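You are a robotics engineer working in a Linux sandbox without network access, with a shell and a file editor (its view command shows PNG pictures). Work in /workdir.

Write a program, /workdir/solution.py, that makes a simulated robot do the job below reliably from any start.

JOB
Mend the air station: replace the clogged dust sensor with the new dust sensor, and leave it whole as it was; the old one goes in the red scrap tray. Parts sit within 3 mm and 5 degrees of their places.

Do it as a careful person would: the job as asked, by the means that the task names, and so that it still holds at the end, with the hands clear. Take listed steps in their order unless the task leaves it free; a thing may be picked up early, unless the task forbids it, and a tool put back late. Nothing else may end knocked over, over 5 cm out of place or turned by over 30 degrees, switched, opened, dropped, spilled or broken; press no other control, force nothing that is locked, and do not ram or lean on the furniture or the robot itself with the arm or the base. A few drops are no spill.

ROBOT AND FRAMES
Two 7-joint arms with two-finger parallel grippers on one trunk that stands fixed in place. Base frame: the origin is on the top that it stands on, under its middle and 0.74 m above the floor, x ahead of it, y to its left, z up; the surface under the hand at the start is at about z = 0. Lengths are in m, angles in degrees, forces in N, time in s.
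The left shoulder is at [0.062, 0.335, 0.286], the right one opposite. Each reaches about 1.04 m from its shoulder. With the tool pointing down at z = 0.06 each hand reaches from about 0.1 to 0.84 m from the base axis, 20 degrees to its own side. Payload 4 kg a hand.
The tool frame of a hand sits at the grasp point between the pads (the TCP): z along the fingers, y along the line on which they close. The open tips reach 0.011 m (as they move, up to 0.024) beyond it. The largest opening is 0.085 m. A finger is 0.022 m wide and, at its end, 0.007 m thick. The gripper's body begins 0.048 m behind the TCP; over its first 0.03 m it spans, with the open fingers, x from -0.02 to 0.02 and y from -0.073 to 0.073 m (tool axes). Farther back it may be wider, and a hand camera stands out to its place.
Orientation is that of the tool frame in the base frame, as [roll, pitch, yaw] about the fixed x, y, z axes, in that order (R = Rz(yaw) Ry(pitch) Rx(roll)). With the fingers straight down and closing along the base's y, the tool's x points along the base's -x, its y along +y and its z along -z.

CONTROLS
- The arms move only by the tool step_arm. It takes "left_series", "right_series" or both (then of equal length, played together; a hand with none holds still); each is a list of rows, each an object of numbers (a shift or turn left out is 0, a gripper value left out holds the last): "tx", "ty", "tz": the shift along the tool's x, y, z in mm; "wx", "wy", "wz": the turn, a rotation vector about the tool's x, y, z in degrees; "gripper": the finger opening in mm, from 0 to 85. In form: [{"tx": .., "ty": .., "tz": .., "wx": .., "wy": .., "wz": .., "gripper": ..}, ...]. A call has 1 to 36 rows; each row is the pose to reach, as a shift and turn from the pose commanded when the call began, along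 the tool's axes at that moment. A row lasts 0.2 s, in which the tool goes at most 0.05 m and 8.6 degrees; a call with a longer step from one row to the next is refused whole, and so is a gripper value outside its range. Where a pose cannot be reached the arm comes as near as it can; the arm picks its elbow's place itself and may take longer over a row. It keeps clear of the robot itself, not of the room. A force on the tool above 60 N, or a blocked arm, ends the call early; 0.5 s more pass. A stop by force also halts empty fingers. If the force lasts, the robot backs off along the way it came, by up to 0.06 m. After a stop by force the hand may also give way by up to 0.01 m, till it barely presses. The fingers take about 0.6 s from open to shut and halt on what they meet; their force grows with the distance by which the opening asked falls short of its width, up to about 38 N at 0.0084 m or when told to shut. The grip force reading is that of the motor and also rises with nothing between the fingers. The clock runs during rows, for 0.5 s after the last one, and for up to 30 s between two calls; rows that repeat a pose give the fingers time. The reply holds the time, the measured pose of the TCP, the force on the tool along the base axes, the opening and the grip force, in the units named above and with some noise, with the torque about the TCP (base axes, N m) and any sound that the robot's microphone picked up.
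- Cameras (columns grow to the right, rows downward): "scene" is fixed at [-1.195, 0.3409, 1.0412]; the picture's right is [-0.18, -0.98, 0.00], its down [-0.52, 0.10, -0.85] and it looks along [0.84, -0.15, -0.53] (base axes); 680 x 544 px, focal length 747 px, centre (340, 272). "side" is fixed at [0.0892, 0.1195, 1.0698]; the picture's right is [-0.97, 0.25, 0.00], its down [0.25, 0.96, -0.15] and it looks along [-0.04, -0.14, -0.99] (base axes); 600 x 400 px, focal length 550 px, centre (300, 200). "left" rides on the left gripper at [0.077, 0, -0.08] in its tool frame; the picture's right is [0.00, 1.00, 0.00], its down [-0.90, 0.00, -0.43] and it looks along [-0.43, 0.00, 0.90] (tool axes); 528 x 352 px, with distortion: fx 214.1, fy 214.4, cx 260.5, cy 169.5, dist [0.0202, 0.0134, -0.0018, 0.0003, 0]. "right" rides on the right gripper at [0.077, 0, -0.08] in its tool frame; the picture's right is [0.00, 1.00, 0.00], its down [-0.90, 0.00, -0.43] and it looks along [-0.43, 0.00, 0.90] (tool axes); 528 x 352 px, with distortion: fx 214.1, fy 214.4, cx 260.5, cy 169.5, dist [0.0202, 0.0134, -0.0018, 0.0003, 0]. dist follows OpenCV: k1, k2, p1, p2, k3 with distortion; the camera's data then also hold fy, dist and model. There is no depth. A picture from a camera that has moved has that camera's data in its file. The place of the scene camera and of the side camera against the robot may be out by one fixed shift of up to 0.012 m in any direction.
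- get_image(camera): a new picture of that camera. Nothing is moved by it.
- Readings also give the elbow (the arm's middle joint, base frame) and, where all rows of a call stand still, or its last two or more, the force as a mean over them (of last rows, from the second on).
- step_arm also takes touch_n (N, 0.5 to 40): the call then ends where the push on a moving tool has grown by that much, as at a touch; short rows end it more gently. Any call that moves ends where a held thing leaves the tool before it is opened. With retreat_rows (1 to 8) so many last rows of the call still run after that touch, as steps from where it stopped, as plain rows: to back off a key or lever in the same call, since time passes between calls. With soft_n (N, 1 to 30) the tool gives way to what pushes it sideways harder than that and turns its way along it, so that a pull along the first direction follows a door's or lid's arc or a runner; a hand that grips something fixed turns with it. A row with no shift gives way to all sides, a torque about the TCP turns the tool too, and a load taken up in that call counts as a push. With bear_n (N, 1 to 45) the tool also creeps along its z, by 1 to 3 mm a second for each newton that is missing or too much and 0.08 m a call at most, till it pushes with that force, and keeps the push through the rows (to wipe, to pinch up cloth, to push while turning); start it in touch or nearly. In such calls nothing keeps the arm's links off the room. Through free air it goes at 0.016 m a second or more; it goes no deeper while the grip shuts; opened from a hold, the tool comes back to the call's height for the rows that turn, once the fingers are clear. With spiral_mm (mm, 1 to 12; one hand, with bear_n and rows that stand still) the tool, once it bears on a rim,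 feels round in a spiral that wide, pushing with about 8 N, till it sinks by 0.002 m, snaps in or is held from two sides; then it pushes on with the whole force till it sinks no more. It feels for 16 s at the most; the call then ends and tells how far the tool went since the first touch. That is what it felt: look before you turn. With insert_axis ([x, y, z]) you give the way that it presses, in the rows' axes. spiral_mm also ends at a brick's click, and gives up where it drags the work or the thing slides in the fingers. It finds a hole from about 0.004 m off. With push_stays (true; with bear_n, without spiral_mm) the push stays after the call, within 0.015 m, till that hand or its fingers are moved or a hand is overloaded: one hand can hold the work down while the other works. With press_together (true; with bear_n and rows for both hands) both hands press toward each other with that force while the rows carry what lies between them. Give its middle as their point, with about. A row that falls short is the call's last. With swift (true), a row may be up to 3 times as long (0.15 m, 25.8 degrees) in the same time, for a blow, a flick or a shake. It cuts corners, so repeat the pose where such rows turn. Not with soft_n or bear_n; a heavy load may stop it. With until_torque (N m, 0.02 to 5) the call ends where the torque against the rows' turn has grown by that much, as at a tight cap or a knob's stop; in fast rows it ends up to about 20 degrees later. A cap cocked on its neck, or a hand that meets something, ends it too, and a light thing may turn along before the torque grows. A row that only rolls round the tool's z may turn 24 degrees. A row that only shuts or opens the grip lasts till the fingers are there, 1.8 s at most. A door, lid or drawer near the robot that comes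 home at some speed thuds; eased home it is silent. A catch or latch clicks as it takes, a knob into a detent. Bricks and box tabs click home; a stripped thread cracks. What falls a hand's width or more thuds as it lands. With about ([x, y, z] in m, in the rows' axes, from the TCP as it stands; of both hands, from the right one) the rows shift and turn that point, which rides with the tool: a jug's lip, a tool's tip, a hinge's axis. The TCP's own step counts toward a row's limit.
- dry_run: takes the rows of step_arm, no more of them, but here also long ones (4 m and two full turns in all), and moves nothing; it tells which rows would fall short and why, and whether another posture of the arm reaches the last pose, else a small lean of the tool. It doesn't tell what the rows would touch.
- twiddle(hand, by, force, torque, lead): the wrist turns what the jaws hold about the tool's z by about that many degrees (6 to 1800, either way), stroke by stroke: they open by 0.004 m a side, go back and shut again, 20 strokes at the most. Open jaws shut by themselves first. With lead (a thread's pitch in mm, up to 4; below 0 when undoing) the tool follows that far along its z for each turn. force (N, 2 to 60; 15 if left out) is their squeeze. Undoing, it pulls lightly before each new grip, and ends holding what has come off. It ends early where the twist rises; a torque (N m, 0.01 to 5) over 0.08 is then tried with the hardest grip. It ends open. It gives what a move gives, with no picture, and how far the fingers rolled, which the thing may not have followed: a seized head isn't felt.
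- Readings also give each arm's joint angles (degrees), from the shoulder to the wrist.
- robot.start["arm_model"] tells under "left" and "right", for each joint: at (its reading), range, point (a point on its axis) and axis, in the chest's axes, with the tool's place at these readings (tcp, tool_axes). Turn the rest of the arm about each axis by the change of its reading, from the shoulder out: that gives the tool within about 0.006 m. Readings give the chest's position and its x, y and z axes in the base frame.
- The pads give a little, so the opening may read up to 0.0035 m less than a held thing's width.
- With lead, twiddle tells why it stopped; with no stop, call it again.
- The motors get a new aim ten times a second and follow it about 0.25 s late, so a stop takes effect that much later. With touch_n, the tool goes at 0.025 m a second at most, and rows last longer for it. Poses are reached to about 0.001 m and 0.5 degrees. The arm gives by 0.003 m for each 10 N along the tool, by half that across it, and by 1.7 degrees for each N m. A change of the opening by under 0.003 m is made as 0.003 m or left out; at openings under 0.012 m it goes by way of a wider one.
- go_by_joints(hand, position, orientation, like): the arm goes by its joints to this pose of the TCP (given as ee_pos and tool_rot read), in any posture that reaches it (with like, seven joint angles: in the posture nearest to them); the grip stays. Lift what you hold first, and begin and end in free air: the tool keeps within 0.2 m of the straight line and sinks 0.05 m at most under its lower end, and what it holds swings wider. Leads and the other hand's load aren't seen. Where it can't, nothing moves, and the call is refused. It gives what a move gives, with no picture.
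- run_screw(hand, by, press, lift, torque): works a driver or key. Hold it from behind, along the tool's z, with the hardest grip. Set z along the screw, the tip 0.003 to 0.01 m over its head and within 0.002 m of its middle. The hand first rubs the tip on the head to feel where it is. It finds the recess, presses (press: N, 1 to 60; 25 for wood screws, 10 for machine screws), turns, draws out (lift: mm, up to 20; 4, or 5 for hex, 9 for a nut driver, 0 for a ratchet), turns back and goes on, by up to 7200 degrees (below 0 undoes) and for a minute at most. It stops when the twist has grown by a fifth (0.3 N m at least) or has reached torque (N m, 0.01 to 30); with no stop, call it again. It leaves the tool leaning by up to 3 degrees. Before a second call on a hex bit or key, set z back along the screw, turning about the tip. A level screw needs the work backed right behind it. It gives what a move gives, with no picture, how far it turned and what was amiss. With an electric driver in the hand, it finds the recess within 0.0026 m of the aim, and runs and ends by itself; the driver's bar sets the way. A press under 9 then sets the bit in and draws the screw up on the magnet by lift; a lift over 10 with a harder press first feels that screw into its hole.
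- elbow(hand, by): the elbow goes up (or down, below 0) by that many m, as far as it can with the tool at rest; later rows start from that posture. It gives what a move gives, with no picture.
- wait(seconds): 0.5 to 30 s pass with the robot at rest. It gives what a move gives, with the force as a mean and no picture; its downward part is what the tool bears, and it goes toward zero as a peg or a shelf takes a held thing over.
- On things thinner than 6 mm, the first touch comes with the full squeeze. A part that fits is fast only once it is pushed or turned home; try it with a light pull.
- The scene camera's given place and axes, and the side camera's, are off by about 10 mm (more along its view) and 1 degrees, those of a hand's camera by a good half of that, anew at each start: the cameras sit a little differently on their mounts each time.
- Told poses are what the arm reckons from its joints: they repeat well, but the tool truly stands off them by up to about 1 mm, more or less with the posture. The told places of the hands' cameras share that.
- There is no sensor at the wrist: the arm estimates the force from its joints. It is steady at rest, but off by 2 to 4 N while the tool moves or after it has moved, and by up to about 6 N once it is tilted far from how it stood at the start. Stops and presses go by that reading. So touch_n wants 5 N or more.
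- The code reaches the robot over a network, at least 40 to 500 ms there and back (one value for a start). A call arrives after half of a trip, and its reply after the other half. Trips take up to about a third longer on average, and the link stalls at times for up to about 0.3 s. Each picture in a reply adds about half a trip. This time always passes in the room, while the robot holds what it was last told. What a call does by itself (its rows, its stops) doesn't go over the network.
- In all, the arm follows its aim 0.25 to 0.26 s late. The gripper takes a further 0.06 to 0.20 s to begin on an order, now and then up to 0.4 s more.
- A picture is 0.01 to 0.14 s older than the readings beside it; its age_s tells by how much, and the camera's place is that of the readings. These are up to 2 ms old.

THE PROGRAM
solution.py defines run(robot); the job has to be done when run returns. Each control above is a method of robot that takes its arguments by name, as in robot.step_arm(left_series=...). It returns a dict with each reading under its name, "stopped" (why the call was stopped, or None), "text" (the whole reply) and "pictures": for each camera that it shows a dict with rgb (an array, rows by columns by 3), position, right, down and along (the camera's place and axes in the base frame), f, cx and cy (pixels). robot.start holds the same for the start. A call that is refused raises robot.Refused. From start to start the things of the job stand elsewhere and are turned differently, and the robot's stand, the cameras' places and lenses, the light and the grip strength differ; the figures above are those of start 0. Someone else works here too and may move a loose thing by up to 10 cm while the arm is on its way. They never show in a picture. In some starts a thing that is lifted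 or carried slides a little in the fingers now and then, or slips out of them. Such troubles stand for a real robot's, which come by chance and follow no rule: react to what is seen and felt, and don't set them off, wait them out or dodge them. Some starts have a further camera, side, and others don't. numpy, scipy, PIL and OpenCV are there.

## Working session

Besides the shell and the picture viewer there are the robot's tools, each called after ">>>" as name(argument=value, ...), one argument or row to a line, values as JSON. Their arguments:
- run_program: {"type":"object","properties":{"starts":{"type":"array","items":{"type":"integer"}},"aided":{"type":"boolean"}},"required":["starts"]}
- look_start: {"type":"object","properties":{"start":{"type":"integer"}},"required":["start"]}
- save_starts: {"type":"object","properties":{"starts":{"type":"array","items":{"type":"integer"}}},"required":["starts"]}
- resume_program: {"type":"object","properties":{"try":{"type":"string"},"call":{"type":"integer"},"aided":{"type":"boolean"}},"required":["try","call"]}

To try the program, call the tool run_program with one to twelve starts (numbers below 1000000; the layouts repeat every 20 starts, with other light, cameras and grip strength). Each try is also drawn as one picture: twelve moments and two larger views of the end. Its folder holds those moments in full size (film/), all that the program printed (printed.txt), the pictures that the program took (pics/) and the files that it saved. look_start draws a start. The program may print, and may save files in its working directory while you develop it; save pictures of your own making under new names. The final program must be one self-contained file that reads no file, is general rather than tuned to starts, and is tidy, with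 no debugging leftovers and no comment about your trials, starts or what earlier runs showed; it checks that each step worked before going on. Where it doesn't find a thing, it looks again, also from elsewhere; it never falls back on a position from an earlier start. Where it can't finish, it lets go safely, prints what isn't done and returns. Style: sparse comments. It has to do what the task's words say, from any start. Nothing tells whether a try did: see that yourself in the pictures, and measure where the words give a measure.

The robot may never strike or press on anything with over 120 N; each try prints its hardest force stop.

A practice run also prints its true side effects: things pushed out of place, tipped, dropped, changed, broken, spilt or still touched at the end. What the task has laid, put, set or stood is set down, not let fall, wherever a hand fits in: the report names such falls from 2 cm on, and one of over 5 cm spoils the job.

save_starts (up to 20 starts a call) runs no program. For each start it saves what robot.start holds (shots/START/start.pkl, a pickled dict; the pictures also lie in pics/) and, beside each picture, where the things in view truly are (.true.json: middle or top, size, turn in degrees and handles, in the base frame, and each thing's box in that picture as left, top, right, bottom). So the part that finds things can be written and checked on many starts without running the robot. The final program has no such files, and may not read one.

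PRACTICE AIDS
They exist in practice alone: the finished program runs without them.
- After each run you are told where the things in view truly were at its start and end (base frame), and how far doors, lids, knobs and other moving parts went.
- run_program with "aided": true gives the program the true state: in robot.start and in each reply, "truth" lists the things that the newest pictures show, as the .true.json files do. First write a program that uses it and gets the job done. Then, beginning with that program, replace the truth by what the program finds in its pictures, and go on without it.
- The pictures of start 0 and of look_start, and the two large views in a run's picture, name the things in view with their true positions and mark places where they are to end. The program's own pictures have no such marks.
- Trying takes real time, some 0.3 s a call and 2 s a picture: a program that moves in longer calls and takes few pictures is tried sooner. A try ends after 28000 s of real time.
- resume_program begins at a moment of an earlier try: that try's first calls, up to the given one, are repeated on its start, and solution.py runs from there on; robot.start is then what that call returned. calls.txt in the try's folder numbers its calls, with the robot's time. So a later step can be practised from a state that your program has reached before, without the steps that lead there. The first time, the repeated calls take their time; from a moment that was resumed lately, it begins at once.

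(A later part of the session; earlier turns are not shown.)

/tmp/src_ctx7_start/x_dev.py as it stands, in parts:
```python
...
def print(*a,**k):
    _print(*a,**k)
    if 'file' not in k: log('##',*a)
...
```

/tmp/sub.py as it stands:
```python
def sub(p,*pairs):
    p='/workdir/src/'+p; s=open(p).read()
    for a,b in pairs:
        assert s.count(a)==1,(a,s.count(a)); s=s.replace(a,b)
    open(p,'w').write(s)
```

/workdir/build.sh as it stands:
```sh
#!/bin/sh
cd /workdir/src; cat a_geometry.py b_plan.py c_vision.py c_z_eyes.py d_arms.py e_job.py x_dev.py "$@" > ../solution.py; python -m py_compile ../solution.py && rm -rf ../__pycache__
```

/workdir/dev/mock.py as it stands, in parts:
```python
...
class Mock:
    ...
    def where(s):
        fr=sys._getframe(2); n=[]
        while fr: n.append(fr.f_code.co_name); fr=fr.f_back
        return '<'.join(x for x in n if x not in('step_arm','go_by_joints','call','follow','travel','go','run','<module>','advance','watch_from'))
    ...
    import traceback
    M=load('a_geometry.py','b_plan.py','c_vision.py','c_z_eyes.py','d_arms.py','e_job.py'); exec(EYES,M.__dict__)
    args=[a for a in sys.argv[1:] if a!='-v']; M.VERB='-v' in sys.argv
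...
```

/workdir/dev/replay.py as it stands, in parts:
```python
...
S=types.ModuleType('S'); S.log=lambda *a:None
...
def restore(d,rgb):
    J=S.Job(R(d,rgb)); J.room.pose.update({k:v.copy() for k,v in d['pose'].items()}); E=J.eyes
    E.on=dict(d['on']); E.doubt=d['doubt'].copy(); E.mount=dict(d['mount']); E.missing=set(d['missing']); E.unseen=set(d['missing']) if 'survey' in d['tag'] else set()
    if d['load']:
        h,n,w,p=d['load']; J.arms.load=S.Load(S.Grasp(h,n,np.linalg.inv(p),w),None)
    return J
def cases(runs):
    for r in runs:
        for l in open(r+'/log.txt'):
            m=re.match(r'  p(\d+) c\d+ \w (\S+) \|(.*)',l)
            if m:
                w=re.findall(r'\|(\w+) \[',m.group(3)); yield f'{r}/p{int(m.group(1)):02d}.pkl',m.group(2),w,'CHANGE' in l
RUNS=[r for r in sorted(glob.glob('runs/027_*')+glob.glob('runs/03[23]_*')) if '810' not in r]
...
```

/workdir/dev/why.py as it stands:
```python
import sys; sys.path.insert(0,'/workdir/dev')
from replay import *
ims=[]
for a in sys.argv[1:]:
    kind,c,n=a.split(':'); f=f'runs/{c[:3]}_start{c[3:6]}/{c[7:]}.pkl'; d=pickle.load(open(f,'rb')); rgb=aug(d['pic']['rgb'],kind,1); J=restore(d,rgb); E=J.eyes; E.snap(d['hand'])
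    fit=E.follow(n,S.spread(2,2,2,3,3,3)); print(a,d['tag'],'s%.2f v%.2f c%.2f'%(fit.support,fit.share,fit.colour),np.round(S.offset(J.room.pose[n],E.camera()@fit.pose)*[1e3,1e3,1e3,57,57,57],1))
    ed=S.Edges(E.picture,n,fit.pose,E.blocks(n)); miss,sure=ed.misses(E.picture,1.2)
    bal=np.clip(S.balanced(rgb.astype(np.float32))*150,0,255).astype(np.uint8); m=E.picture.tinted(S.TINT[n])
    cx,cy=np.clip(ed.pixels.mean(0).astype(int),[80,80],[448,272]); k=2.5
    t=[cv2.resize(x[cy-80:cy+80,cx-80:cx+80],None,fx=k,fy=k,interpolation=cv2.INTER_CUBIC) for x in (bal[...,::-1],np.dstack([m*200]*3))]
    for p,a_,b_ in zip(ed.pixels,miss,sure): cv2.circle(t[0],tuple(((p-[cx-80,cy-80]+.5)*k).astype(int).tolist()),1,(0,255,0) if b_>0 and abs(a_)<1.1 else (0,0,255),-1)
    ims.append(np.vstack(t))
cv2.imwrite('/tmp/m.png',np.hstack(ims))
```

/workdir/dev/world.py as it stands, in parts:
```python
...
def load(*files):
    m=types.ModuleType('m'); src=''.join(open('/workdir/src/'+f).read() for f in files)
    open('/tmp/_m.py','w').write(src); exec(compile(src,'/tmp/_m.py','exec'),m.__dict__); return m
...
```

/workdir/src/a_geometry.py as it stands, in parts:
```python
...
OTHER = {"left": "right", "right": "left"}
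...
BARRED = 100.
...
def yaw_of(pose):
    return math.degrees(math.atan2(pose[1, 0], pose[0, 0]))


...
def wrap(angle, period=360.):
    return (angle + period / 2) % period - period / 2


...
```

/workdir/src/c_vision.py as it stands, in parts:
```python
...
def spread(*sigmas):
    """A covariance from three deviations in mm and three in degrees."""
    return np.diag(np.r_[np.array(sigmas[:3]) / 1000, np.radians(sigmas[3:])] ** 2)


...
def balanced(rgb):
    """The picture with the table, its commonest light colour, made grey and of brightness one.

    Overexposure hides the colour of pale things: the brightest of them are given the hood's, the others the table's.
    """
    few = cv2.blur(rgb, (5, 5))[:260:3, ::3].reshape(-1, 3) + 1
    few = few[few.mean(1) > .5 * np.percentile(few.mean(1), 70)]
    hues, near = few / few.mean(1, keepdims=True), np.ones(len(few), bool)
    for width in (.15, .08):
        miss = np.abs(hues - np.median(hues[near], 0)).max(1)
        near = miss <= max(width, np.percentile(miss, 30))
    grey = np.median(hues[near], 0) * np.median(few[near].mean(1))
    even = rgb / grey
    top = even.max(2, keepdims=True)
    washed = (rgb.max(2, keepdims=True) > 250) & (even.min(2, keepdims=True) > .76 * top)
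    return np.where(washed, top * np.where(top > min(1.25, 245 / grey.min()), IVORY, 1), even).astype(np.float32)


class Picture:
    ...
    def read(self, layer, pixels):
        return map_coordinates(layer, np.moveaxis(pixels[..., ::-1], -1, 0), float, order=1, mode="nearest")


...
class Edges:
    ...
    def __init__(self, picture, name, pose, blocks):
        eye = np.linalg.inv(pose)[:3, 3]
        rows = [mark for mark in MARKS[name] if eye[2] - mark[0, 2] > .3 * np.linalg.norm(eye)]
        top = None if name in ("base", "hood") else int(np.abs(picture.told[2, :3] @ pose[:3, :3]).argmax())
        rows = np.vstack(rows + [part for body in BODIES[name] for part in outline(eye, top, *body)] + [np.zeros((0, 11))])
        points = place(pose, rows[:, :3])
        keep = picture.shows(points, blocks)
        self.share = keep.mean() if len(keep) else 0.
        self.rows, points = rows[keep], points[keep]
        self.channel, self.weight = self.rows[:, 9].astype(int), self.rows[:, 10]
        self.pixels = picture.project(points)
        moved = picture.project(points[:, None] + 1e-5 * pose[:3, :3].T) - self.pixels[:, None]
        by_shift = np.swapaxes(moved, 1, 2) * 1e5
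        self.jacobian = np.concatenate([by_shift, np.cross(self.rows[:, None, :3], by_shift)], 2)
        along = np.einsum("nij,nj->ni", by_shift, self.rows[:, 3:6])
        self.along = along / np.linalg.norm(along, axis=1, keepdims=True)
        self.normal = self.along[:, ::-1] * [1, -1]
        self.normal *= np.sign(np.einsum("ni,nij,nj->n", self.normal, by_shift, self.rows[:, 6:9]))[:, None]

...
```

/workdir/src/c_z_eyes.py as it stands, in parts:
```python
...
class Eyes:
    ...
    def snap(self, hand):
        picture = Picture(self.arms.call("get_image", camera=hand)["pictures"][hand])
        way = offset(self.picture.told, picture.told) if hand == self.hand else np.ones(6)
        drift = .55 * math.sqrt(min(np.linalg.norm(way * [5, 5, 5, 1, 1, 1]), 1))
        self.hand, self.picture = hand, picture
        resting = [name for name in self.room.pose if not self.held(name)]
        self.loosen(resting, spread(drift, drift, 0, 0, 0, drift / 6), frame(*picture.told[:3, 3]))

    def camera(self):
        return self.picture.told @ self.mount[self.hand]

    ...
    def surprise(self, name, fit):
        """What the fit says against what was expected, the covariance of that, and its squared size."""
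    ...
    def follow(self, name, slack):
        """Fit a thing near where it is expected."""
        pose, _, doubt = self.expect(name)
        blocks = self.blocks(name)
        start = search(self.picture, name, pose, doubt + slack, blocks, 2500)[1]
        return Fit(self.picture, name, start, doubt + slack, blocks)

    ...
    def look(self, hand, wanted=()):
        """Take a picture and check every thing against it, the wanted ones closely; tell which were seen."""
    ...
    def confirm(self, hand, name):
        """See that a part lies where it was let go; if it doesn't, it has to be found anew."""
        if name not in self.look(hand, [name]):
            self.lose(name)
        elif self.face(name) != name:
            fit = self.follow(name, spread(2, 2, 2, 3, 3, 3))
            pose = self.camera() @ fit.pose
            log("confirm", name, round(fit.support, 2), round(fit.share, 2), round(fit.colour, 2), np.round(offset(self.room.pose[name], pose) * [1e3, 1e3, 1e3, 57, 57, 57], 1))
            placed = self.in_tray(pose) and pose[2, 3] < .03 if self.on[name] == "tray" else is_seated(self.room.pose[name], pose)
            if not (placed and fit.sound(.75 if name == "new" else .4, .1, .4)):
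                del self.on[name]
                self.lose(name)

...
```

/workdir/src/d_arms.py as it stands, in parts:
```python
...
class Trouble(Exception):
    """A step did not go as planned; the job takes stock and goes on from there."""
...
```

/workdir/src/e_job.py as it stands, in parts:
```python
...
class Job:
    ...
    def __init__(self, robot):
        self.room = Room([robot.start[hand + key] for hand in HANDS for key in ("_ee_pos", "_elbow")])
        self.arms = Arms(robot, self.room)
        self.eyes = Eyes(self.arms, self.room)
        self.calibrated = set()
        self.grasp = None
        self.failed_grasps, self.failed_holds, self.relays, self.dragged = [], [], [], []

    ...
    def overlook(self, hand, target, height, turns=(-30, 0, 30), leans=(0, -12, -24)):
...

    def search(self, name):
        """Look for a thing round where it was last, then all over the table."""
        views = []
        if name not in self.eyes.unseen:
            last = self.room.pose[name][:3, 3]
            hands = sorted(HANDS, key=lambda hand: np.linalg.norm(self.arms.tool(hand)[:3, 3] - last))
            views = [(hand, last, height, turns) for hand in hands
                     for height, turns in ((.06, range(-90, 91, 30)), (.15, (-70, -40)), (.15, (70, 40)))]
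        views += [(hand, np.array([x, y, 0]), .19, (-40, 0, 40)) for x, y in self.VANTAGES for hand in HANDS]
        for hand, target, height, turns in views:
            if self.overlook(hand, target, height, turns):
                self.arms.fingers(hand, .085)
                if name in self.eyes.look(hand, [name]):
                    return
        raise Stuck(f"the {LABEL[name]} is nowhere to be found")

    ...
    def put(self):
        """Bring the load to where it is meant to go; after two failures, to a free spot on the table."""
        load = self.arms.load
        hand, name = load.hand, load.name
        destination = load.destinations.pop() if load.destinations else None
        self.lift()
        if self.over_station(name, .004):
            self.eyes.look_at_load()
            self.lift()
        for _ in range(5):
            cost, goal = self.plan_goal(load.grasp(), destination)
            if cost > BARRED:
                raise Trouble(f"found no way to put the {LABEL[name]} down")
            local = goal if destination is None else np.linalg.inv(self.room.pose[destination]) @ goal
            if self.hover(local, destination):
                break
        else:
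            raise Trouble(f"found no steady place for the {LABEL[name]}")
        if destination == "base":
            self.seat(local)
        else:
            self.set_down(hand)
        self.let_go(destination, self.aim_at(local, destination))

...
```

```bash
cd /workdir && python3 -c "
import numpy as np
np.set_printoptions(suppress=True,precision=2,linewidth=200)
c=np.load('/tmp/cam.npy'); print(c.shape)
o=np.argsort(-c[:,5]); print(c[o[:14]])
print(np.percentile(c[:,5],[0,5,25,50,75,95,100]))
print(c[np.argsort(-c[:,10])[:10]])
"; cat dev/camstats.py
```

```text
(240, 11)
[[2077.      1.      0.9     1.01    1.09  201.23    0.8     1.36    1.75   12.33    0.06]
 [2063.      0.      0.93    1.      1.07  185.09    0.92    0.72    1.57   12.67    0.  ]
 [2048.      0.      0.92    1.01    1.06  178.45    0.99    0.39    1.69   20.      0.  ]
 [2067.      0.      0.95    1.      1.05  172.67    0.71    0.82    1.47   12.67    0.  ]
 [2051.      0.      0.92    1.      1.08  172.58    1.      0.71    1.68   13.      0.  ]
 [2043.      0.      1.01    1.01    0.98  171.83    0.92    0.94    1.72   13.      0.  ]
 [2027.      1.      0.91    1.01    1.08  170.04    0.85    0.61    1.98   13.33    0.03]
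 [2087.      0.      0.94    1.01    1.04  165.88    0.71    0.99    1.84   18.      0.  ]
 [2046.      1.      0.91    0.99    1.09  162.11    0.81    1.14    1.77    9.67    0.  ]
 [  12.      0.      0.97    1.      1.03  161.94    0.83    1.29    1.61   10.33    0.  ]
 [2068.      0.      0.93    1.      1.07  158.18    0.98    0.67    1.53   12.      0.  ]
 [2071.      1.      1.04    0.99    0.97  158.03    0.9     0.78    1.85   11.33    0.  ]
 [2091.      0.      0.96    1.      1.04  157.63    0.96    0.41    1.68   16.33    0.  ]
 [2068.      1.      0.94    1.      1.06  156.41    0.75    1.52    1.54   15.      0.  ]]
[ 93.12 111.   123.31 132.76 142.88 157.65 201.23]
[[2077.      1.      0.9     1.01    1.09  201.23    0.8     1.36    1.75   12.33    0.06]
 [2027.      1.      0.91    1.01    1.08  170.04    0.85    0.61    1.98   13.33    0.03]
 [  16.      1.      1.03    0.99    0.98  142.5     0.79    1.88    1.59    8.      0.01]
 [   4.      1.      0.96    1.01    1.03  133.95    0.85    0.78    1.92    6.      0.  ]
 [2047.      1.      0.97    1.01    1.02  147.84    0.85    0.73    1.53    7.      0.  ]
 [2031.      1.      0.99    1.01    0.99  141.51    0.91    0.83    1.88    8.33    0.  ]
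 [2014.      0.      0.9     1.01    1.1   152.24    0.96    0.48    2.28    9.67    0.  ]
 [2067.      0.      0.95    1.      1.05  172.67    0.71    0.82    1.47   12.67    0.  ]
 [2046.      1.      0.91    0.99    1.09  162.11    0.81    1.14    1.77    9.67    0.  ]
 [   8.      1.      0.95    1.      1.04  154.67    0.82    1.57    1.59    9.67    0.  ]]
import pickle,glob,numpy as np,cv2
def table_colour(rgb):
    few=cv2.blur(rgb,(5,5))[:260:3,::3].reshape(-1,3)+1
    few=few[few.mean(1)>.6*np.percentile(few.mean(1),70)]
    ch=few/few.mean(1,keepdims=True); c=np.median(ch,0)
    for r in (.12,.06,.04):
        near=np.abs(ch-c).max(1)<r; c=np.median(ch[near],0)
    return c,np.median(few[near].mean(1)),near.mean()
if __name__=='__main__':
  R=[];ims=[]
  for f in sorted(glob.glob('shots/*/start.pkl')):
    d=pickle.load(open(f,'rb')); s=f.split('/')[1]
    for h in ('left','right'):
        rgb=d['pictures'][h]['rgb'].astype(np.float32); c,b,n=table_colour(rgb)
        g=rgb.mean(2); hp=g-cv2.GaussianBlur(g,(0,0),1.5); noise=np.median(np.abs(hp[:260]))*1.48
        gx=np.hypot(cv2.Sobel(g,-1,1,0),cv2.Sobel(g,-1,0,1))/8; g2=cv2.GaussianBlur(g,(0,0),1.5); gy=np.hypot(cv2.Sobel(g2,-1,1,0),cv2.Sobel(g2,-1,0,1))/8
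        sharp=np.percentile(gx,99.5)/np.percentile(gy,99.5)
        R.append((int(s),h=='left',*c,b,n,noise/b*100,sharp,np.percentile(g,1),(rgb.max(2)>250).mean())); ims.append(d['pictures'][h]['rgb'])
  R=np.array(R); np.set_printoptions(suppress=True,precision=3,linewidth=200)
  names='r g b bright near noise% sharp black clip'.split()
  for i,n in enumerate(names): print(n,np.percentile(R[:,2+i],[0,1,5,25,50,75,95,99,100]))
  pick=[]
  for col,sg in ((2,1),(2,-1),(3,1),(3,-1),(5,1),(5,-1),(7,-1),(8,1),(9,-1),(10,-1),(6,1),(4,-1)):
    i=[k for k in np.argsort(sg*R[:,col]) if k not in pick][0]; pick.append(i); print(names[col-2],sg,R[i])
  t=[]
  for i in pick:
    im=ims[i][...,::-1].copy(); cv2.putText(im,'%d %s'%(R[i,0],'RL'[int(R[i,1])]),(3,20),0,.7,(0,0,255),2); t.append(cv2.resize(im,None,fx=.8,fy=.8,interpolation=cv2.INTER_AREA))
  cv2.imwrite('/tmp/m.png',np.vstack([np.hstack(t[i:i+4]) for i in (0,4,8)]))
  d=pickle.load(open('runs/033_start810/p05.pkl','rb')); print(table_colour(d['pic']['rgb'].astype(np.float32)))
  np.save('/tmp/cam.npy',R)
```

```bash
cd /workdir && export OMP_NUM_THREADS=1 OPENBLAS_NUM_THREADS=1 && python3 - <<'E'
exec(open('/tmp/sub.py').read())
sub('src/c_vision.py',
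('''    Overexposure hides the colour of pale things: the brightest of them are given the hood's, the others the table's.
''','''    An overexposed red or blue is made good from the other two. Where green is overexposed too, the colour of
    pale things is lost: the brightest of them are given the hood's, the others the table's.
'''),
('''    even = rgb / grey
    top = even.max(2, keepdims=True)
    washed = (rgb.max(2, keepdims=True) > 250) & (even.min(2, keepdims=True) > .76 * top)
''','''    even, clipped = rgb / grey, rgb > 250
    even = np.where(clipped, np.maximum(even, 1.98 * even[..., 1:2] - even[..., ::-1]), even)
    top = even.max(2, keepdims=True)
    washed = clipped[..., 1:2] & (even.min(2, keepdims=True) > .85)
'''))
E
V=12 python3 dev/replay.py none,blue,bright,grey+bright,blue+bright,red+bright,grey+glare 7 track
```

```text
none fail 0/289 err [[0.6, 1.6, 2.0], [0.2, 0.5, 0.9]] 
    []
blue fail 1/289 err [[0.6, 1.6, 2.0], [0.2, 0.5, 2.1]] quiet 1/129;
    [('quiet', '032808/p22')]
bright fail 3/289 err [[0.6, 1.6, 3.3], [0.2, 0.6, 2.3]] confirm bar 1/6; quiet 2/129;
    [('confirm bar', '027409/p38'), ('quiet', '027409/p38'), ('quiet', '032808/p22')]
grey+bright fail 4/289 err [[0.7, 1.7, 2.2], [0.2, 0.6, 76.9]] confirm bar 1/6; quiet 3/129;
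    [('confirm bar', '027409/p38'), ('quiet', '027409/p38'), ('quiet', '032808/p22'), ('quiet', '033805/p25')]
blue+bright fail 31/289 err [[0.7, 1.6, 3.1], [0.3, 0.5, 1.0]] confirm hood 4/12; quiet 21/129; see hood 5/29; see new 1/7;
    [('quiet', '027400/p50'), ('see hood', '027402/p06'), ('quiet', '027402/p06'), ('see hood', '027402/p34'), ('quiet', '027402/p34'), ('confirm hood', '027402/p41'), ('quiet', '027402/p41'), ('quiet', '027403/p28'), ('quiet', '027404/p21'), ('quiet', '027409/p17'), ('quiet', '027409/p45'), ('see hood', '027413/p06')]
red+bright fail 19/289 err [[0.7, 1.6, 4.2], [0.3, 0.6, 72.9]] confirm bar 1/6; quiet 12/129; see bar 4/7; see hood 2/29;
    [('see hood', '027402/p06'), ('quiet', '027402/p06'), ('quiet', '027403/p28'), ('confirm bar', '027409/p38'), ('quiet', '027409/p38'), ('see hood', '027411/p06'), ('quiet', '027411/p06'), ('quiet', '027413/p13'), ('see bar', '027416/p28'), ('quiet', '027416/p28'), ('see bar', '032801/p29'), ('quiet', '032801/p29')]
grey+glare fail 7/289 err [[0.7, 1.6, 4.3], [0.2, 0.6, 65.0]] quiet 4/129; see bar 3/7;
    [('see bar', '027416/p28'), ('see bar', '032801/p29'), ('quiet', '032801/p29'), ('quiet', '032808/p22'), ('quiet', '033805/p25'), ('see bar', '033814/p31'), ('quiet', '033814/p31')]Traceback (most recent call last):
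  File "<stdin>", line 2, in <module>
  File "<string>", line 2, in sub
FileNotFoundError: [Errno 2] No such file or directory: '/workdir/src/src/c_vision.py'
```

```bash
cd /workdir && export OMP_NUM_THREADS=1 OPENBLAS_NUM_THREADS=1 && cat /tmp/sub.py && python3 - <<'E' && V=12 python3 dev/replay.py none,blue,bright,grey+bright,blue+bright,red+bright,grey+glare 7 track
exec(open('/tmp/sub.py').read())
sub('c_vision.py',
('''    Overexposure hides the colour of pale things: the brightest of them are given the hood's, the others the table's.
''','''    An overexposed red or blue is made good from the other two. Where green is overexposed too, the colour of
    pale things is lost: the brightest of them are given the hood's, the others the table's.
'''),
('''    even = rgb / grey
    top = even.max(2, keepdims=True)
    washed = (rgb.max(2, keepdims=True) > 250) & (even.min(2, keepdims=True) > .76 * top)
''','''    even, clipped = rgb / grey, rgb > 250
    even = np.where(clipped, np.maximum(even, 1.98 * even[..., 1:2] - even[..., ::-1]), even)
    top = even.max(2, keepdims=True)
    washed = clipped[..., 1:2] & (even.min(2, keepdims=True) > .85)
'''))
E
```

```text
def sub(p,*pairs):
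    p='/workdir/src/'+p; s=open(p).read()
    for a,b in pairs:
        assert s.count(a)==1,(a,s.count(a)); s=s.replace(a,b)
    open(p,'w').write(s)
none fail 0/289 err [[0.6, 1.6, 2.0], [0.2, 0.5, 0.9]] 
    []
blue fail 1/289 err [[0.6, 1.6, 2.0], [0.2, 0.6, 2.1]] quiet 1/129;
    [('quiet', '032808/p22')]
bright fail 3/289 err [[0.6, 1.6, 3.3], [0.2, 0.6, 2.3]] confirm bar 1/6; quiet 2/129;
    [('confirm bar', '027409/p38'), ('quiet', '027409/p38'), ('quiet', '032808/p22')]
grey+bright fail 3/289 err [[0.6, 1.6, 3.1], [0.2, 0.6, 70.1]] confirm bar 1/6; quiet 2/129;
    [('confirm bar', '027409/p38'), ('quiet', '027409/p38'), ('quiet', '032808/p22')]
blue+bright fail 0/289 err [[0.6, 1.6, 2.1], [0.2, 0.5, 0.8]] 
    []
red+bright fail 4/289 err [[0.6, 1.5, 4.3], [0.2, 0.6, 2.8]] confirm bar 1/6; quiet 3/129;
    [('confirm bar', '027409/p38'), ('quiet', '027409/p38'), ('quiet', '027418/p28'), ('quiet', '032808/p22')]
grey+glare fail 1/289 err [[0.6, 1.6, 3.4], [0.2, 0.6, 3.1]] quiet 1/129;
    [('quiet', '032808/p22')]
```

```bash
cd /workdir && export OMP_NUM_THREADS=1 OPENBLAS_NUM_THREADS=1 && python3 dev/why.py none:027409/p38:bar bright:027409/p38:bar grey+bright:027409/p38:bar none:032808/p22:old bright:032808/p22:old; grep -E "p22 |p21 |p23 " runs/032_start808/log.txt; grep -A2 -E "p38 " runs/027_start409/log.txt
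```

```text
none:027409/p38:bar confirm<let_go s1.00 v1.00 c0.74 [ 0.9  0.4  0.8  0.2 -0.6 -0.1]
bright:027409/p38:bar confirm<let_go s0.87 v1.00 c0.38 [ 1.4  0.3  3.1  0.8 -0.7 -0.1]
grey+bright:027409/p38:bar confirm<let_go s0.85 v1.00 c0.38 [ 1.3  0.3  3.3 -0.1  0.1 -0.1]
none:032808/p22:old reach s0.74 v1.00 c0.94 [-0.5 -0.5  0.5 -3.5  3.5  0.8]
bright:032808/p22:old reach s0.75 v0.99 c0.92 [-0.5 -0.5  0.4 -3.5  3.3  0.6]
  p21 c121 l reach | old s0.95 v1.00 c1.00 x0 |old [-0.9  0.4 -1. ] -0.0 t15 u0.5 3.8s 
  p22 c123 l reach | old s0.74 v1.00 c0.92 x0 |old [-0.3 -0.  -0.3] 0.1 t15 u0.5 4.1s 
  p23 c130 l hover | old s0.70 v1.00 c0.88 x1; tray s0.96 v0.90 c0.89 x2 |tray [ 0.5 -0.2  0. ] 0.3 t0 |old [ 0.2 -0.3  0.4] 0.0 t1 u0.5  
  p38 c187 r confirm<let_go | base s0.97 v0.67 c0.66 x0 |bar [-0.3 -0.  -0. ] -0.1 t0 u0.5  
confirm bar 1.0 1.0 0.74 [ 0.9  0.2  0.9  0.1 -0.7 -0.1]
transfer hood base 0.2 ('right', 0.057, 0)
```

View /tmp/m.png

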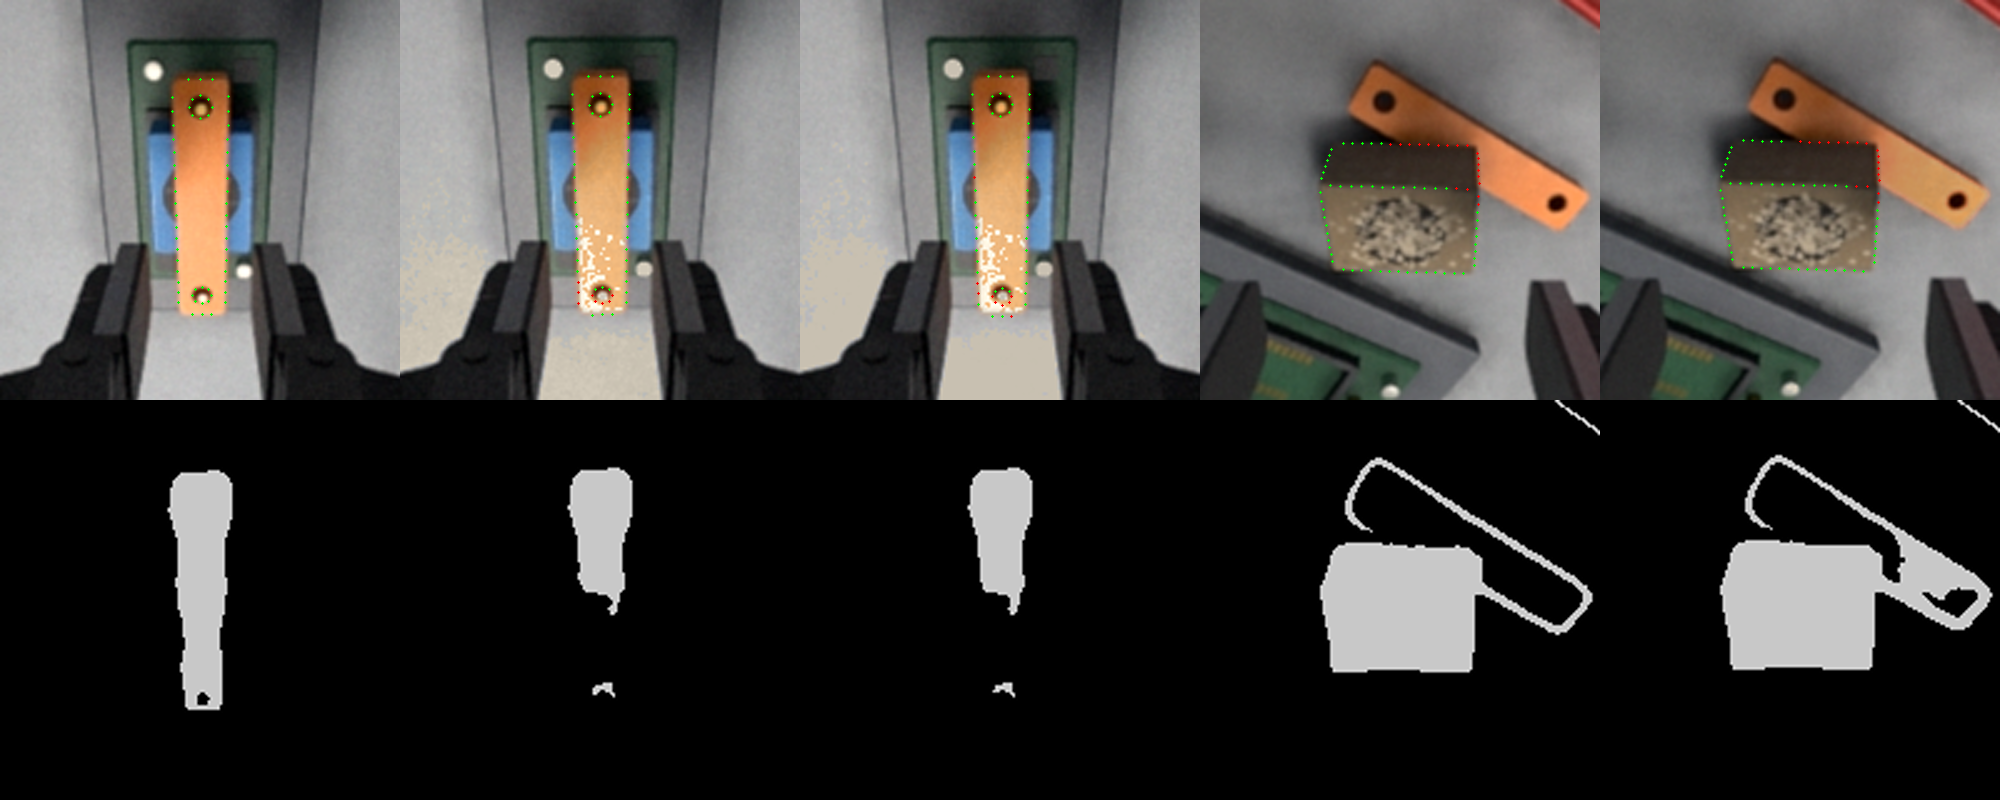

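```bash
cd /workdir && export OMP_NUM_THREADS=1 OPENBLAS_NUM_THREADS=1 && sed -i 's/keepdims=True) > \.85)/keepdims=True) > .97)/' src/c_vision.py && V=12 python3 dev/replay.py bright,blue+bright,red+bright,grey+glare,dark,blur,noise,pale,flat,hard 7 track
```

```text
bright fail 3/289 err [[0.6, 1.6, 3.3], [0.2, 0.6, 2.3]] confirm bar 1/6; quiet 2/129;
    [('confirm bar', '027409/p38'), ('quiet', '027409/p38'), ('quiet', '032808/p22')]
blue+bright fail 0/289 err [[0.6, 1.6, 2.1], [0.2, 0.5, 0.8]] 
    []
red+bright fail 2/289 err [[0.6, 1.5, 4.3], [0.2, 0.6, 2.8]] quiet 2/129;
    [('quiet', '027418/p28'), ('quiet', '032808/p22')]
grey+glare fail 1/289 err [[0.6, 1.6, 3.4], [0.2, 0.6, 3.1]] quiet 1/129;
    [('quiet', '032808/p22')]
dark fail 3/289 err [[0.6, 1.5, 1.9], [0.2, 0.5, 0.9]] load old 3/6;
    [('load old', '027402/p20'), ('load old', '027403/p21'), ('load old', '033815/p22')]
blur fail 1/289 err [[0.6, 1.5, 2.9], [0.2, 0.6, 0.9]] load old 1/6;
    [('load old', '027402/p20')]
noise fail 12/289 err [[0.6, 1.5, 2.0], [0.3, 0.5, 0.9]] confirm new 1/7; confirm old 1/11; load old 6/6; quiet 2/129; see base/new 1/4; see old 1/1;
    [('load old', '027402/p20'), ('load old', '027403/p21'), ('confirm new', '027403/p28'), ('quiet', '027403/p28'), ('load old', '027411/p20'), ('load old', '027413/p20'), ('see old', '032808/p22'), ('load old', '033813/p22'), ('confirm old', '033814/p24'), ('quiet', '033814/p24'), ('load old', '033815/p22'), ('see base/new', '033819/p32')]
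pale fail 3/289 err [[0.6, 1.6, 3.0], [0.2, 0.5, 70.5]] confirm bar 1/6; quiet 2/129;
    [('confirm bar', '027409/p38'), ('quiet', '027409/p38'), ('quiet', '032808/p22')]
flat fail 2/289 err [[0.7, 1.6, 2.5], [0.2, 0.6, 1.0]] confirm bar 1/6; quiet 1/129;
    [('confirm bar', '027409/p38'), ('quiet', '027409/p38')]
hard fail 1/289 err [[0.6, 1.4, 2.3], [0.2, 0.6, 0.9]] quiet 1/129;
    [('quiet', '027417/p29')]
```

```bash
cd /workdir && export OMP_NUM_THREADS=1 OPENBLAS_NUM_THREADS=1 && time V=12 python3 dev/replay.py none,blue,bright,dark,blur,noise 17 find
```

```text
none fail 4/53 err [[0.8, 2.6, 3.0], [0.2, 0.7, 1.7]] find tray 4/11;
    [('find tray', '032808/p45'), ('find tray', '033807/p08'), ('find tray', '033807/p42'), ('find tray', '033819/p14')]
blue fail 5/53 err [[0.8, 2.4, 4.0], [0.2, 0.7, 1.9]] find tray 5/11;
    [('find tray', '032808/p45'), ('find tray', '033807/p08'), ('find tray', '033807/p25'), ('find tray', '033807/p42'), ('find tray', '033819/p14')]
bright fail 6/53 err [[0.8, 2.5, 3.0], [0.2, 0.7, 1.7]] find hood 1/20; find tray 5/11;
    [('find tray', '032808/p45'), ('find tray', '033807/p08'), ('find tray', '033807/p25'), ('find tray', '033807/p42'), ('find hood', '033814/p36'), ('find tray', '033819/p14')]
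dark fail 3/53 err [[0.8, 2.4, 3.6], [0.2, 0.7, 2.1]] find base 1/6; find tray 2/11;
    [('find base', '027400/p18'), ('find tray', '032808/p45'), ('find tray', '033807/p42')]
blur fail 7/53 err [[0.9, 2.6, 3.8], [0.2, 0.7, 2.3]] find base 1/6; find hood 1/20; find tray 5/11;
    [('find base', '027400/p18'), ('find tray', '027404/p20'), ('find tray', '032808/p45'), ('find hood', '033802/p35'), ('find tray', '033807/p08'), ('find tray', '033807/p42'), ('find tray', '033819/p14')]
noise fail 9/53 err [[0.7, 2.1, 3.5], [0.2, 0.9, 2.2]] find base 5/6; find tray 4/11;
    [('find base', '027400/p18'), ('find base', '027402/p18'), ('find tray', '027404/p20'), ('find base', '032806/p19'), ('find tray', '032808/p45'), ('find base', '033802/p35'), ('find tray', '033807/p08'), ('find tray', '033807/p42'), ('find base', '033814/p19')]
real	0m33.621s
user	0m58.752s
sys	0m4.637s
```

```bash
cd /workdir && export OMP_NUM_THREADS=1 OPENBLAS_NUM_THREADS=1 && python3 dev/why.py none:032808/p45:tray none:033807/p08:tray none:033807/p42:tray none:033819/p14:tray none:033807/p25:tray; python3 dev/why.py pale:027409/p38:bar flat:027409/p38:bar bright:027409/p38:bar noise:027402/p20:old noise:027402/p18:base >/tmp/o.txt; cp /tmp/m.png /tmp/m2.png; cat /tmp/o.txt; python3 dev/why.py none:032808/p45:tray none:033807/p08:tray none:033807/p42:tray none:033819/p14:tray none:033807/p25:tray >/dev/null; python3 -c "
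import cv2,numpy as np
cv2.imwrite('/tmp/m.png',cv2.resize(np.vstack([cv2.imread('/tmp/m.png'),cv2.imread('/tmp/m2.png')]),None,fx=.75,fy=.75,interpolation=cv2.INTER_AREA))"
```

```text
none:032808/p45:tray confirm<inspect s0.73 v0.97 c0.80 [-0.1 -0.   2.   0.6  0.  -0.2]
none:033807/p08:tray reach s0.70 v0.90 c0.78 [ 2.6  3.4 -1.6 -0.  -0.2 -0.3]
none:033807/p42:tray confirm<let_go s0.66 v0.93 c0.74 [ 2.1  3.  -1.8  0.1 -0.5 -0.1]
none:033819/p14:tray reach s0.86 v1.00 c0.97 [ 0.5 -2.7 -0.2  3.3  0.5 -0.2]
none:033807/p25:tray reach s0.84 v0.91 c0.90 [-0.1  2.4 -0.2 -1.4 -1.  -0.6]
pale:027409/p38:bar confirm<let_go s1.00 v1.00 c0.38 [ 0.9  0.4  0.8  0.3 -0.7 -0.1]
flat:027409/p38:bar confirm<let_go s0.96 v1.00 c0.38 [ 1.2  0.3  1.9  0.1 -1.8 -0.1]
bright:027409/p38:bar confirm<let_go s0.95 v1.00 c0.40 [ 1.4  0.1  2.  -0.5 -1.7  0.1]
noise:027402/p20:old hover s0.24 v1.00 c0.76 [-0.1  0.5  0.3  1.4  1.2 -0.6]
noise:027402/p18:base reach s0.82 v0.84 c0.92 [ 0.1  0.1 -0.3 -0.1 -0.2  0.1]
```

View /tmp/m.png

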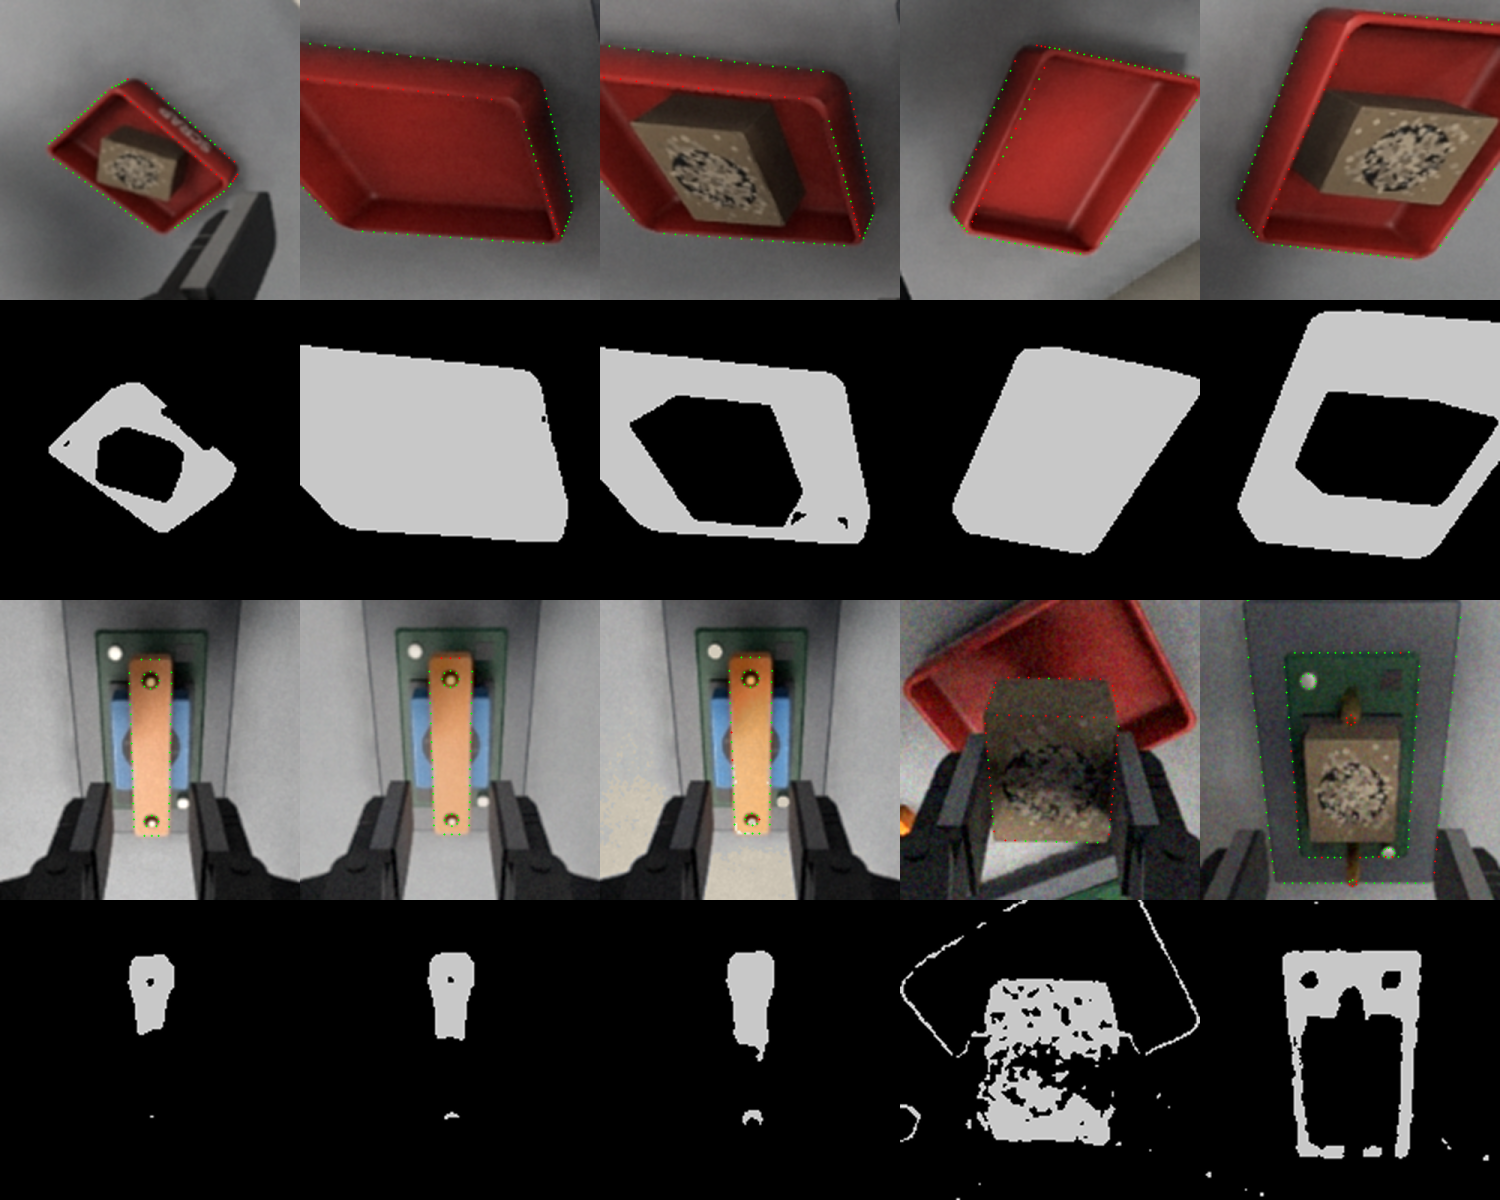

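```bash
cd /workdir && export OMP_NUM_THREADS=1 OPENBLAS_NUM_THREADS=1 && python3 - <<'E'
exec(open('/tmp/sub.py').read())
sub('c_vision.py',('None if name in ("base", "hood") else','None if name in ("base", "hood", "tray") else'))
sub('c_z_eyes.py',('else .4, .1, .4)):','else .4, .1, .3)):'))
E
V=12 python3 dev/replay.py none,bright,blur 17 find;  V=12 python3 dev/replay.py none,bright 5 track
cat > /tmp/tray.py <<'E'
import sys; sys.path.insert(0,'/workdir/dev')
from replay import *
out=[]
for f,tag,w,ch in list(cases(RUNS))[::5]:
    d=pickle.load(open(f,'rb'))
    if ch or d['missing']: continue
    J=restore(d,d['pic']['rgb']); E=J.eyes; E.snap(d['hand'])
    fit=E.follow('tray',S.spread(2.5,2.5,1,1,1,2.5))
    t=[t for t in d['truth'] if t['name']=='scrap tray']
    if fit.share<.6 or not t: continue
    p=E.camera()@fit.pose
    out.append((fit.support,fit.colour,*(1000*(p[:3,3]-t[0]['centre'])),S.wrap(S.yaw_of(p)-t[0]['yaw'],180),E.surprise('tray',fit)[2]))
out=np.array(out); np.set_printoptions(suppress=True,precision=2); print(len(out)); print(np.percentile(out,[0,5,25,50,75,95,100],axis=0))
E
python3 /tmp/tray.py; mkdir -p /tmp/srcA; cp src/*.py /tmp/srcA; sed -i 's/("base", "hood", "tray") else/("base", "hood") else/' /tmp/srcA/c_vision.py; SRC=/tmp/srcA python3 /tmp/tray.py
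```

```text
none fail 1/53 err [[0.9, 2.6, 4.8], [0.2, 0.8, 1.5]] find tray 1/11;
    [('find tray', '027413/p21')]
bright fail 2/53 err [[0.9, 2.6, 4.4], [0.2, 0.7, 0.9]] find hood 1/20; find tray 1/11;
    [('find tray', '027413/p21'), ('find hood', '033814/p36')]
blur fail 2/53 err [[1.0, 2.6, 5.0], [0.2, 0.7, 1.0]] find base 1/6; find hood 1/20;
    [('find base', '027400/p18'), ('find hood', '033802/p35')]
none fail 1/415 err [[0.7, 1.5, 2.6], [0.2, 0.6, 0.8]] see base/hood 1/11;
    [('see base/hood', '033802/p60')]
bright fail 3/415 err [[0.7, 1.6, 2.7], [0.2, 0.6, 0.8]] confirm bar 1/9; quiet 1/181; see base/hood 1/11;
    [('confirm bar', '027403/p34'), ('quiet', '027403/p34'), ('see base/hood', '033802/p60')]
67
[[ 0.58  0.67 -3.07 -4.03 -8.73 -1.02  0.59]
 [ 0.65  0.71 -2.3  -3.56 -1.48 -0.66  1.03]
 [ 0.82  0.81 -0.7  -1.67 -0.88 -0.16  2.51]
 [ 0.91  0.85  0.32 -0.91 -0.43  0.17  4.81]
 [ 0.98  0.94  1.37  0.22  0.17  0.45 10.08]
 [ 1.    1.    3.06  1.08  1.49  0.73 15.73]
 [ 1.    1.    3.88  2.95  2.03  1.25 26.06]]
82
[[ 0.52  0.66 -4.01 -3.34 -2.53 -1.82  0.47]
 [ 0.6   0.69 -1.92 -2.3  -1.3  -1.    0.83]
 [ 0.7   0.77 -0.86 -0.98 -0.55 -0.21  2.46]
 [ 0.77  0.8   0.04 -0.17  0.08  0.17  4.28]
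 [ 0.87  0.92  1.01  0.47  0.65  0.42  8.27]
 [ 1.    1.    2.82  1.33  1.76  0.85 14.53]
 [ 1.    1.    3.89  5.24  4.28  1.77 20.95]]
```

```bash
cd /workdir && export OMP_NUM_THREADS=1 OPENBLAS_NUM_THREADS=1 && python3 - <<'E'
exec(open('/tmp/sub.py').read())
sub('e_job.py',
('''        self.calibrated = set()
''','''        self.calibrated = set()
        self.vantages = itertools.cycle(self.VANTAGES)
'''),
('''    def search(self, name):
''','''    def look_round(self, hand):
        """Chart more of the table, from another place each time."""
        if self.overlook(hand, np.array([*next(self.vantages), 0]), .19, (-40, 0, 40)):
            self.eyes.look(hand)

    def search(self, name):
'''),
('''            if cost > BARRED:
                raise Trouble(f"found no way to put''','''            if cost > BARRED:
                self.look_round(OTHER[hand])
                raise Trouble(f"found no way to put'''))
E
./build.sh && cat dev/allmock.sh && time sh dev/allmock.sh 2>&1 | tail -25
```

```text
#!/bin/sh
cd /workdir; export OMP_NUM_THREADS=1 OPENBLAS_NUM_THREADS=1
python dev/mock.py $(for l in 0 2 4 6 8 10 12 14 16 18; do echo $l$1; done) > /tmp/m1.txt &
python dev/mock.py $(for l in 1 3 5 7 9 11 13 15 17 19; do echo $l$1; done) > /tmp/m2.txt; wait
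cat /tmp/m1.txt /tmp/m2.txt | grep -v mended | sed 's/calls [0-9]* //'
0 cpu 7 t 315 pics 53 env [0.033 0.091 0.093] top 0.061  [] 
2 cpu 14 t 289 pics 45 env [0.024 0.11  0.062] top 0.061  [] 
4 cpu 11 t 249 pics 45 env [0.053 0.143 0.157] top 0.061  [] 
6 cpu 12 t 247 pics 45 env [0.025 0.153 0.152] top 0.061  [] 
8 cpu 12 t 252 pics 45 env [0.036 0.128 0.191] top 0.061  [] 
10 cpu 14 t 273 pics 48 env [0.039 0.098 0.105] top 0.061  [] 
12 cpu 10 t 251 pics 45 env [0.021 0.133 0.13 ] top 0.063  [] 
14 cpu 12 t 242 pics 45 env [0.054 0.205 0.137] top 0.061  [] 
16 cpu 13 t 268 pics 45 env [0.004 0.121 0.107] top 0.061  [('left', 'feel<reach<transfer', [0.41, 0.05, 0.04])] 
18 cpu 17 t 323 pics 53 env [0.044 0.127 0.147] top 0.061  [] 
1 cpu 9 t 268 pics 45 env [0.024 0.131 0.1  ] top 0.061  [] 
3 cpu 15 t 261 pics 45 env [0.039 0.128 0.113] top 0.061  [] 
5 cpu 16 t 267 pics 45 env [0.05  0.085 0.013] top 0.061  [('right', 'overlook<survey', [0.52, -0.09, 0.25])] 
7 cpu 14 t 285 pics 45 env [0.048 0.118 0.094] top 0.061  [] 
9 cpu 11 t 265 pics 45 env [0.014 0.097 0.05 ] top 0.061  [('right', 'feel<reach<transfer', [0.38, 0.06, 0.04])] 
11 cpu 11 t 238 pics 45 env [0.028 0.099 0.203] top 0.061  [] 
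13 cpu 11 t 247 pics 45 env [0.016 0.113 0.151] top 0.061  [('left', 'reach<transfer', [0.36, 0.05, 0.11])] 
15 cpu 11 t 254 pics 45 env [0.032 0.131 0.14 ] top 0.063  [] 
17 cpu 11 t 282 pics 45 env [0.039 0.138 0.137] top 0.061  [] 
19 cpu 13 t 240 pics 45 env [0.024 0.146 0.124] top 0.061  [] 
real	2m3.132s
user	3m22.775s
sys	0m36.181s
```

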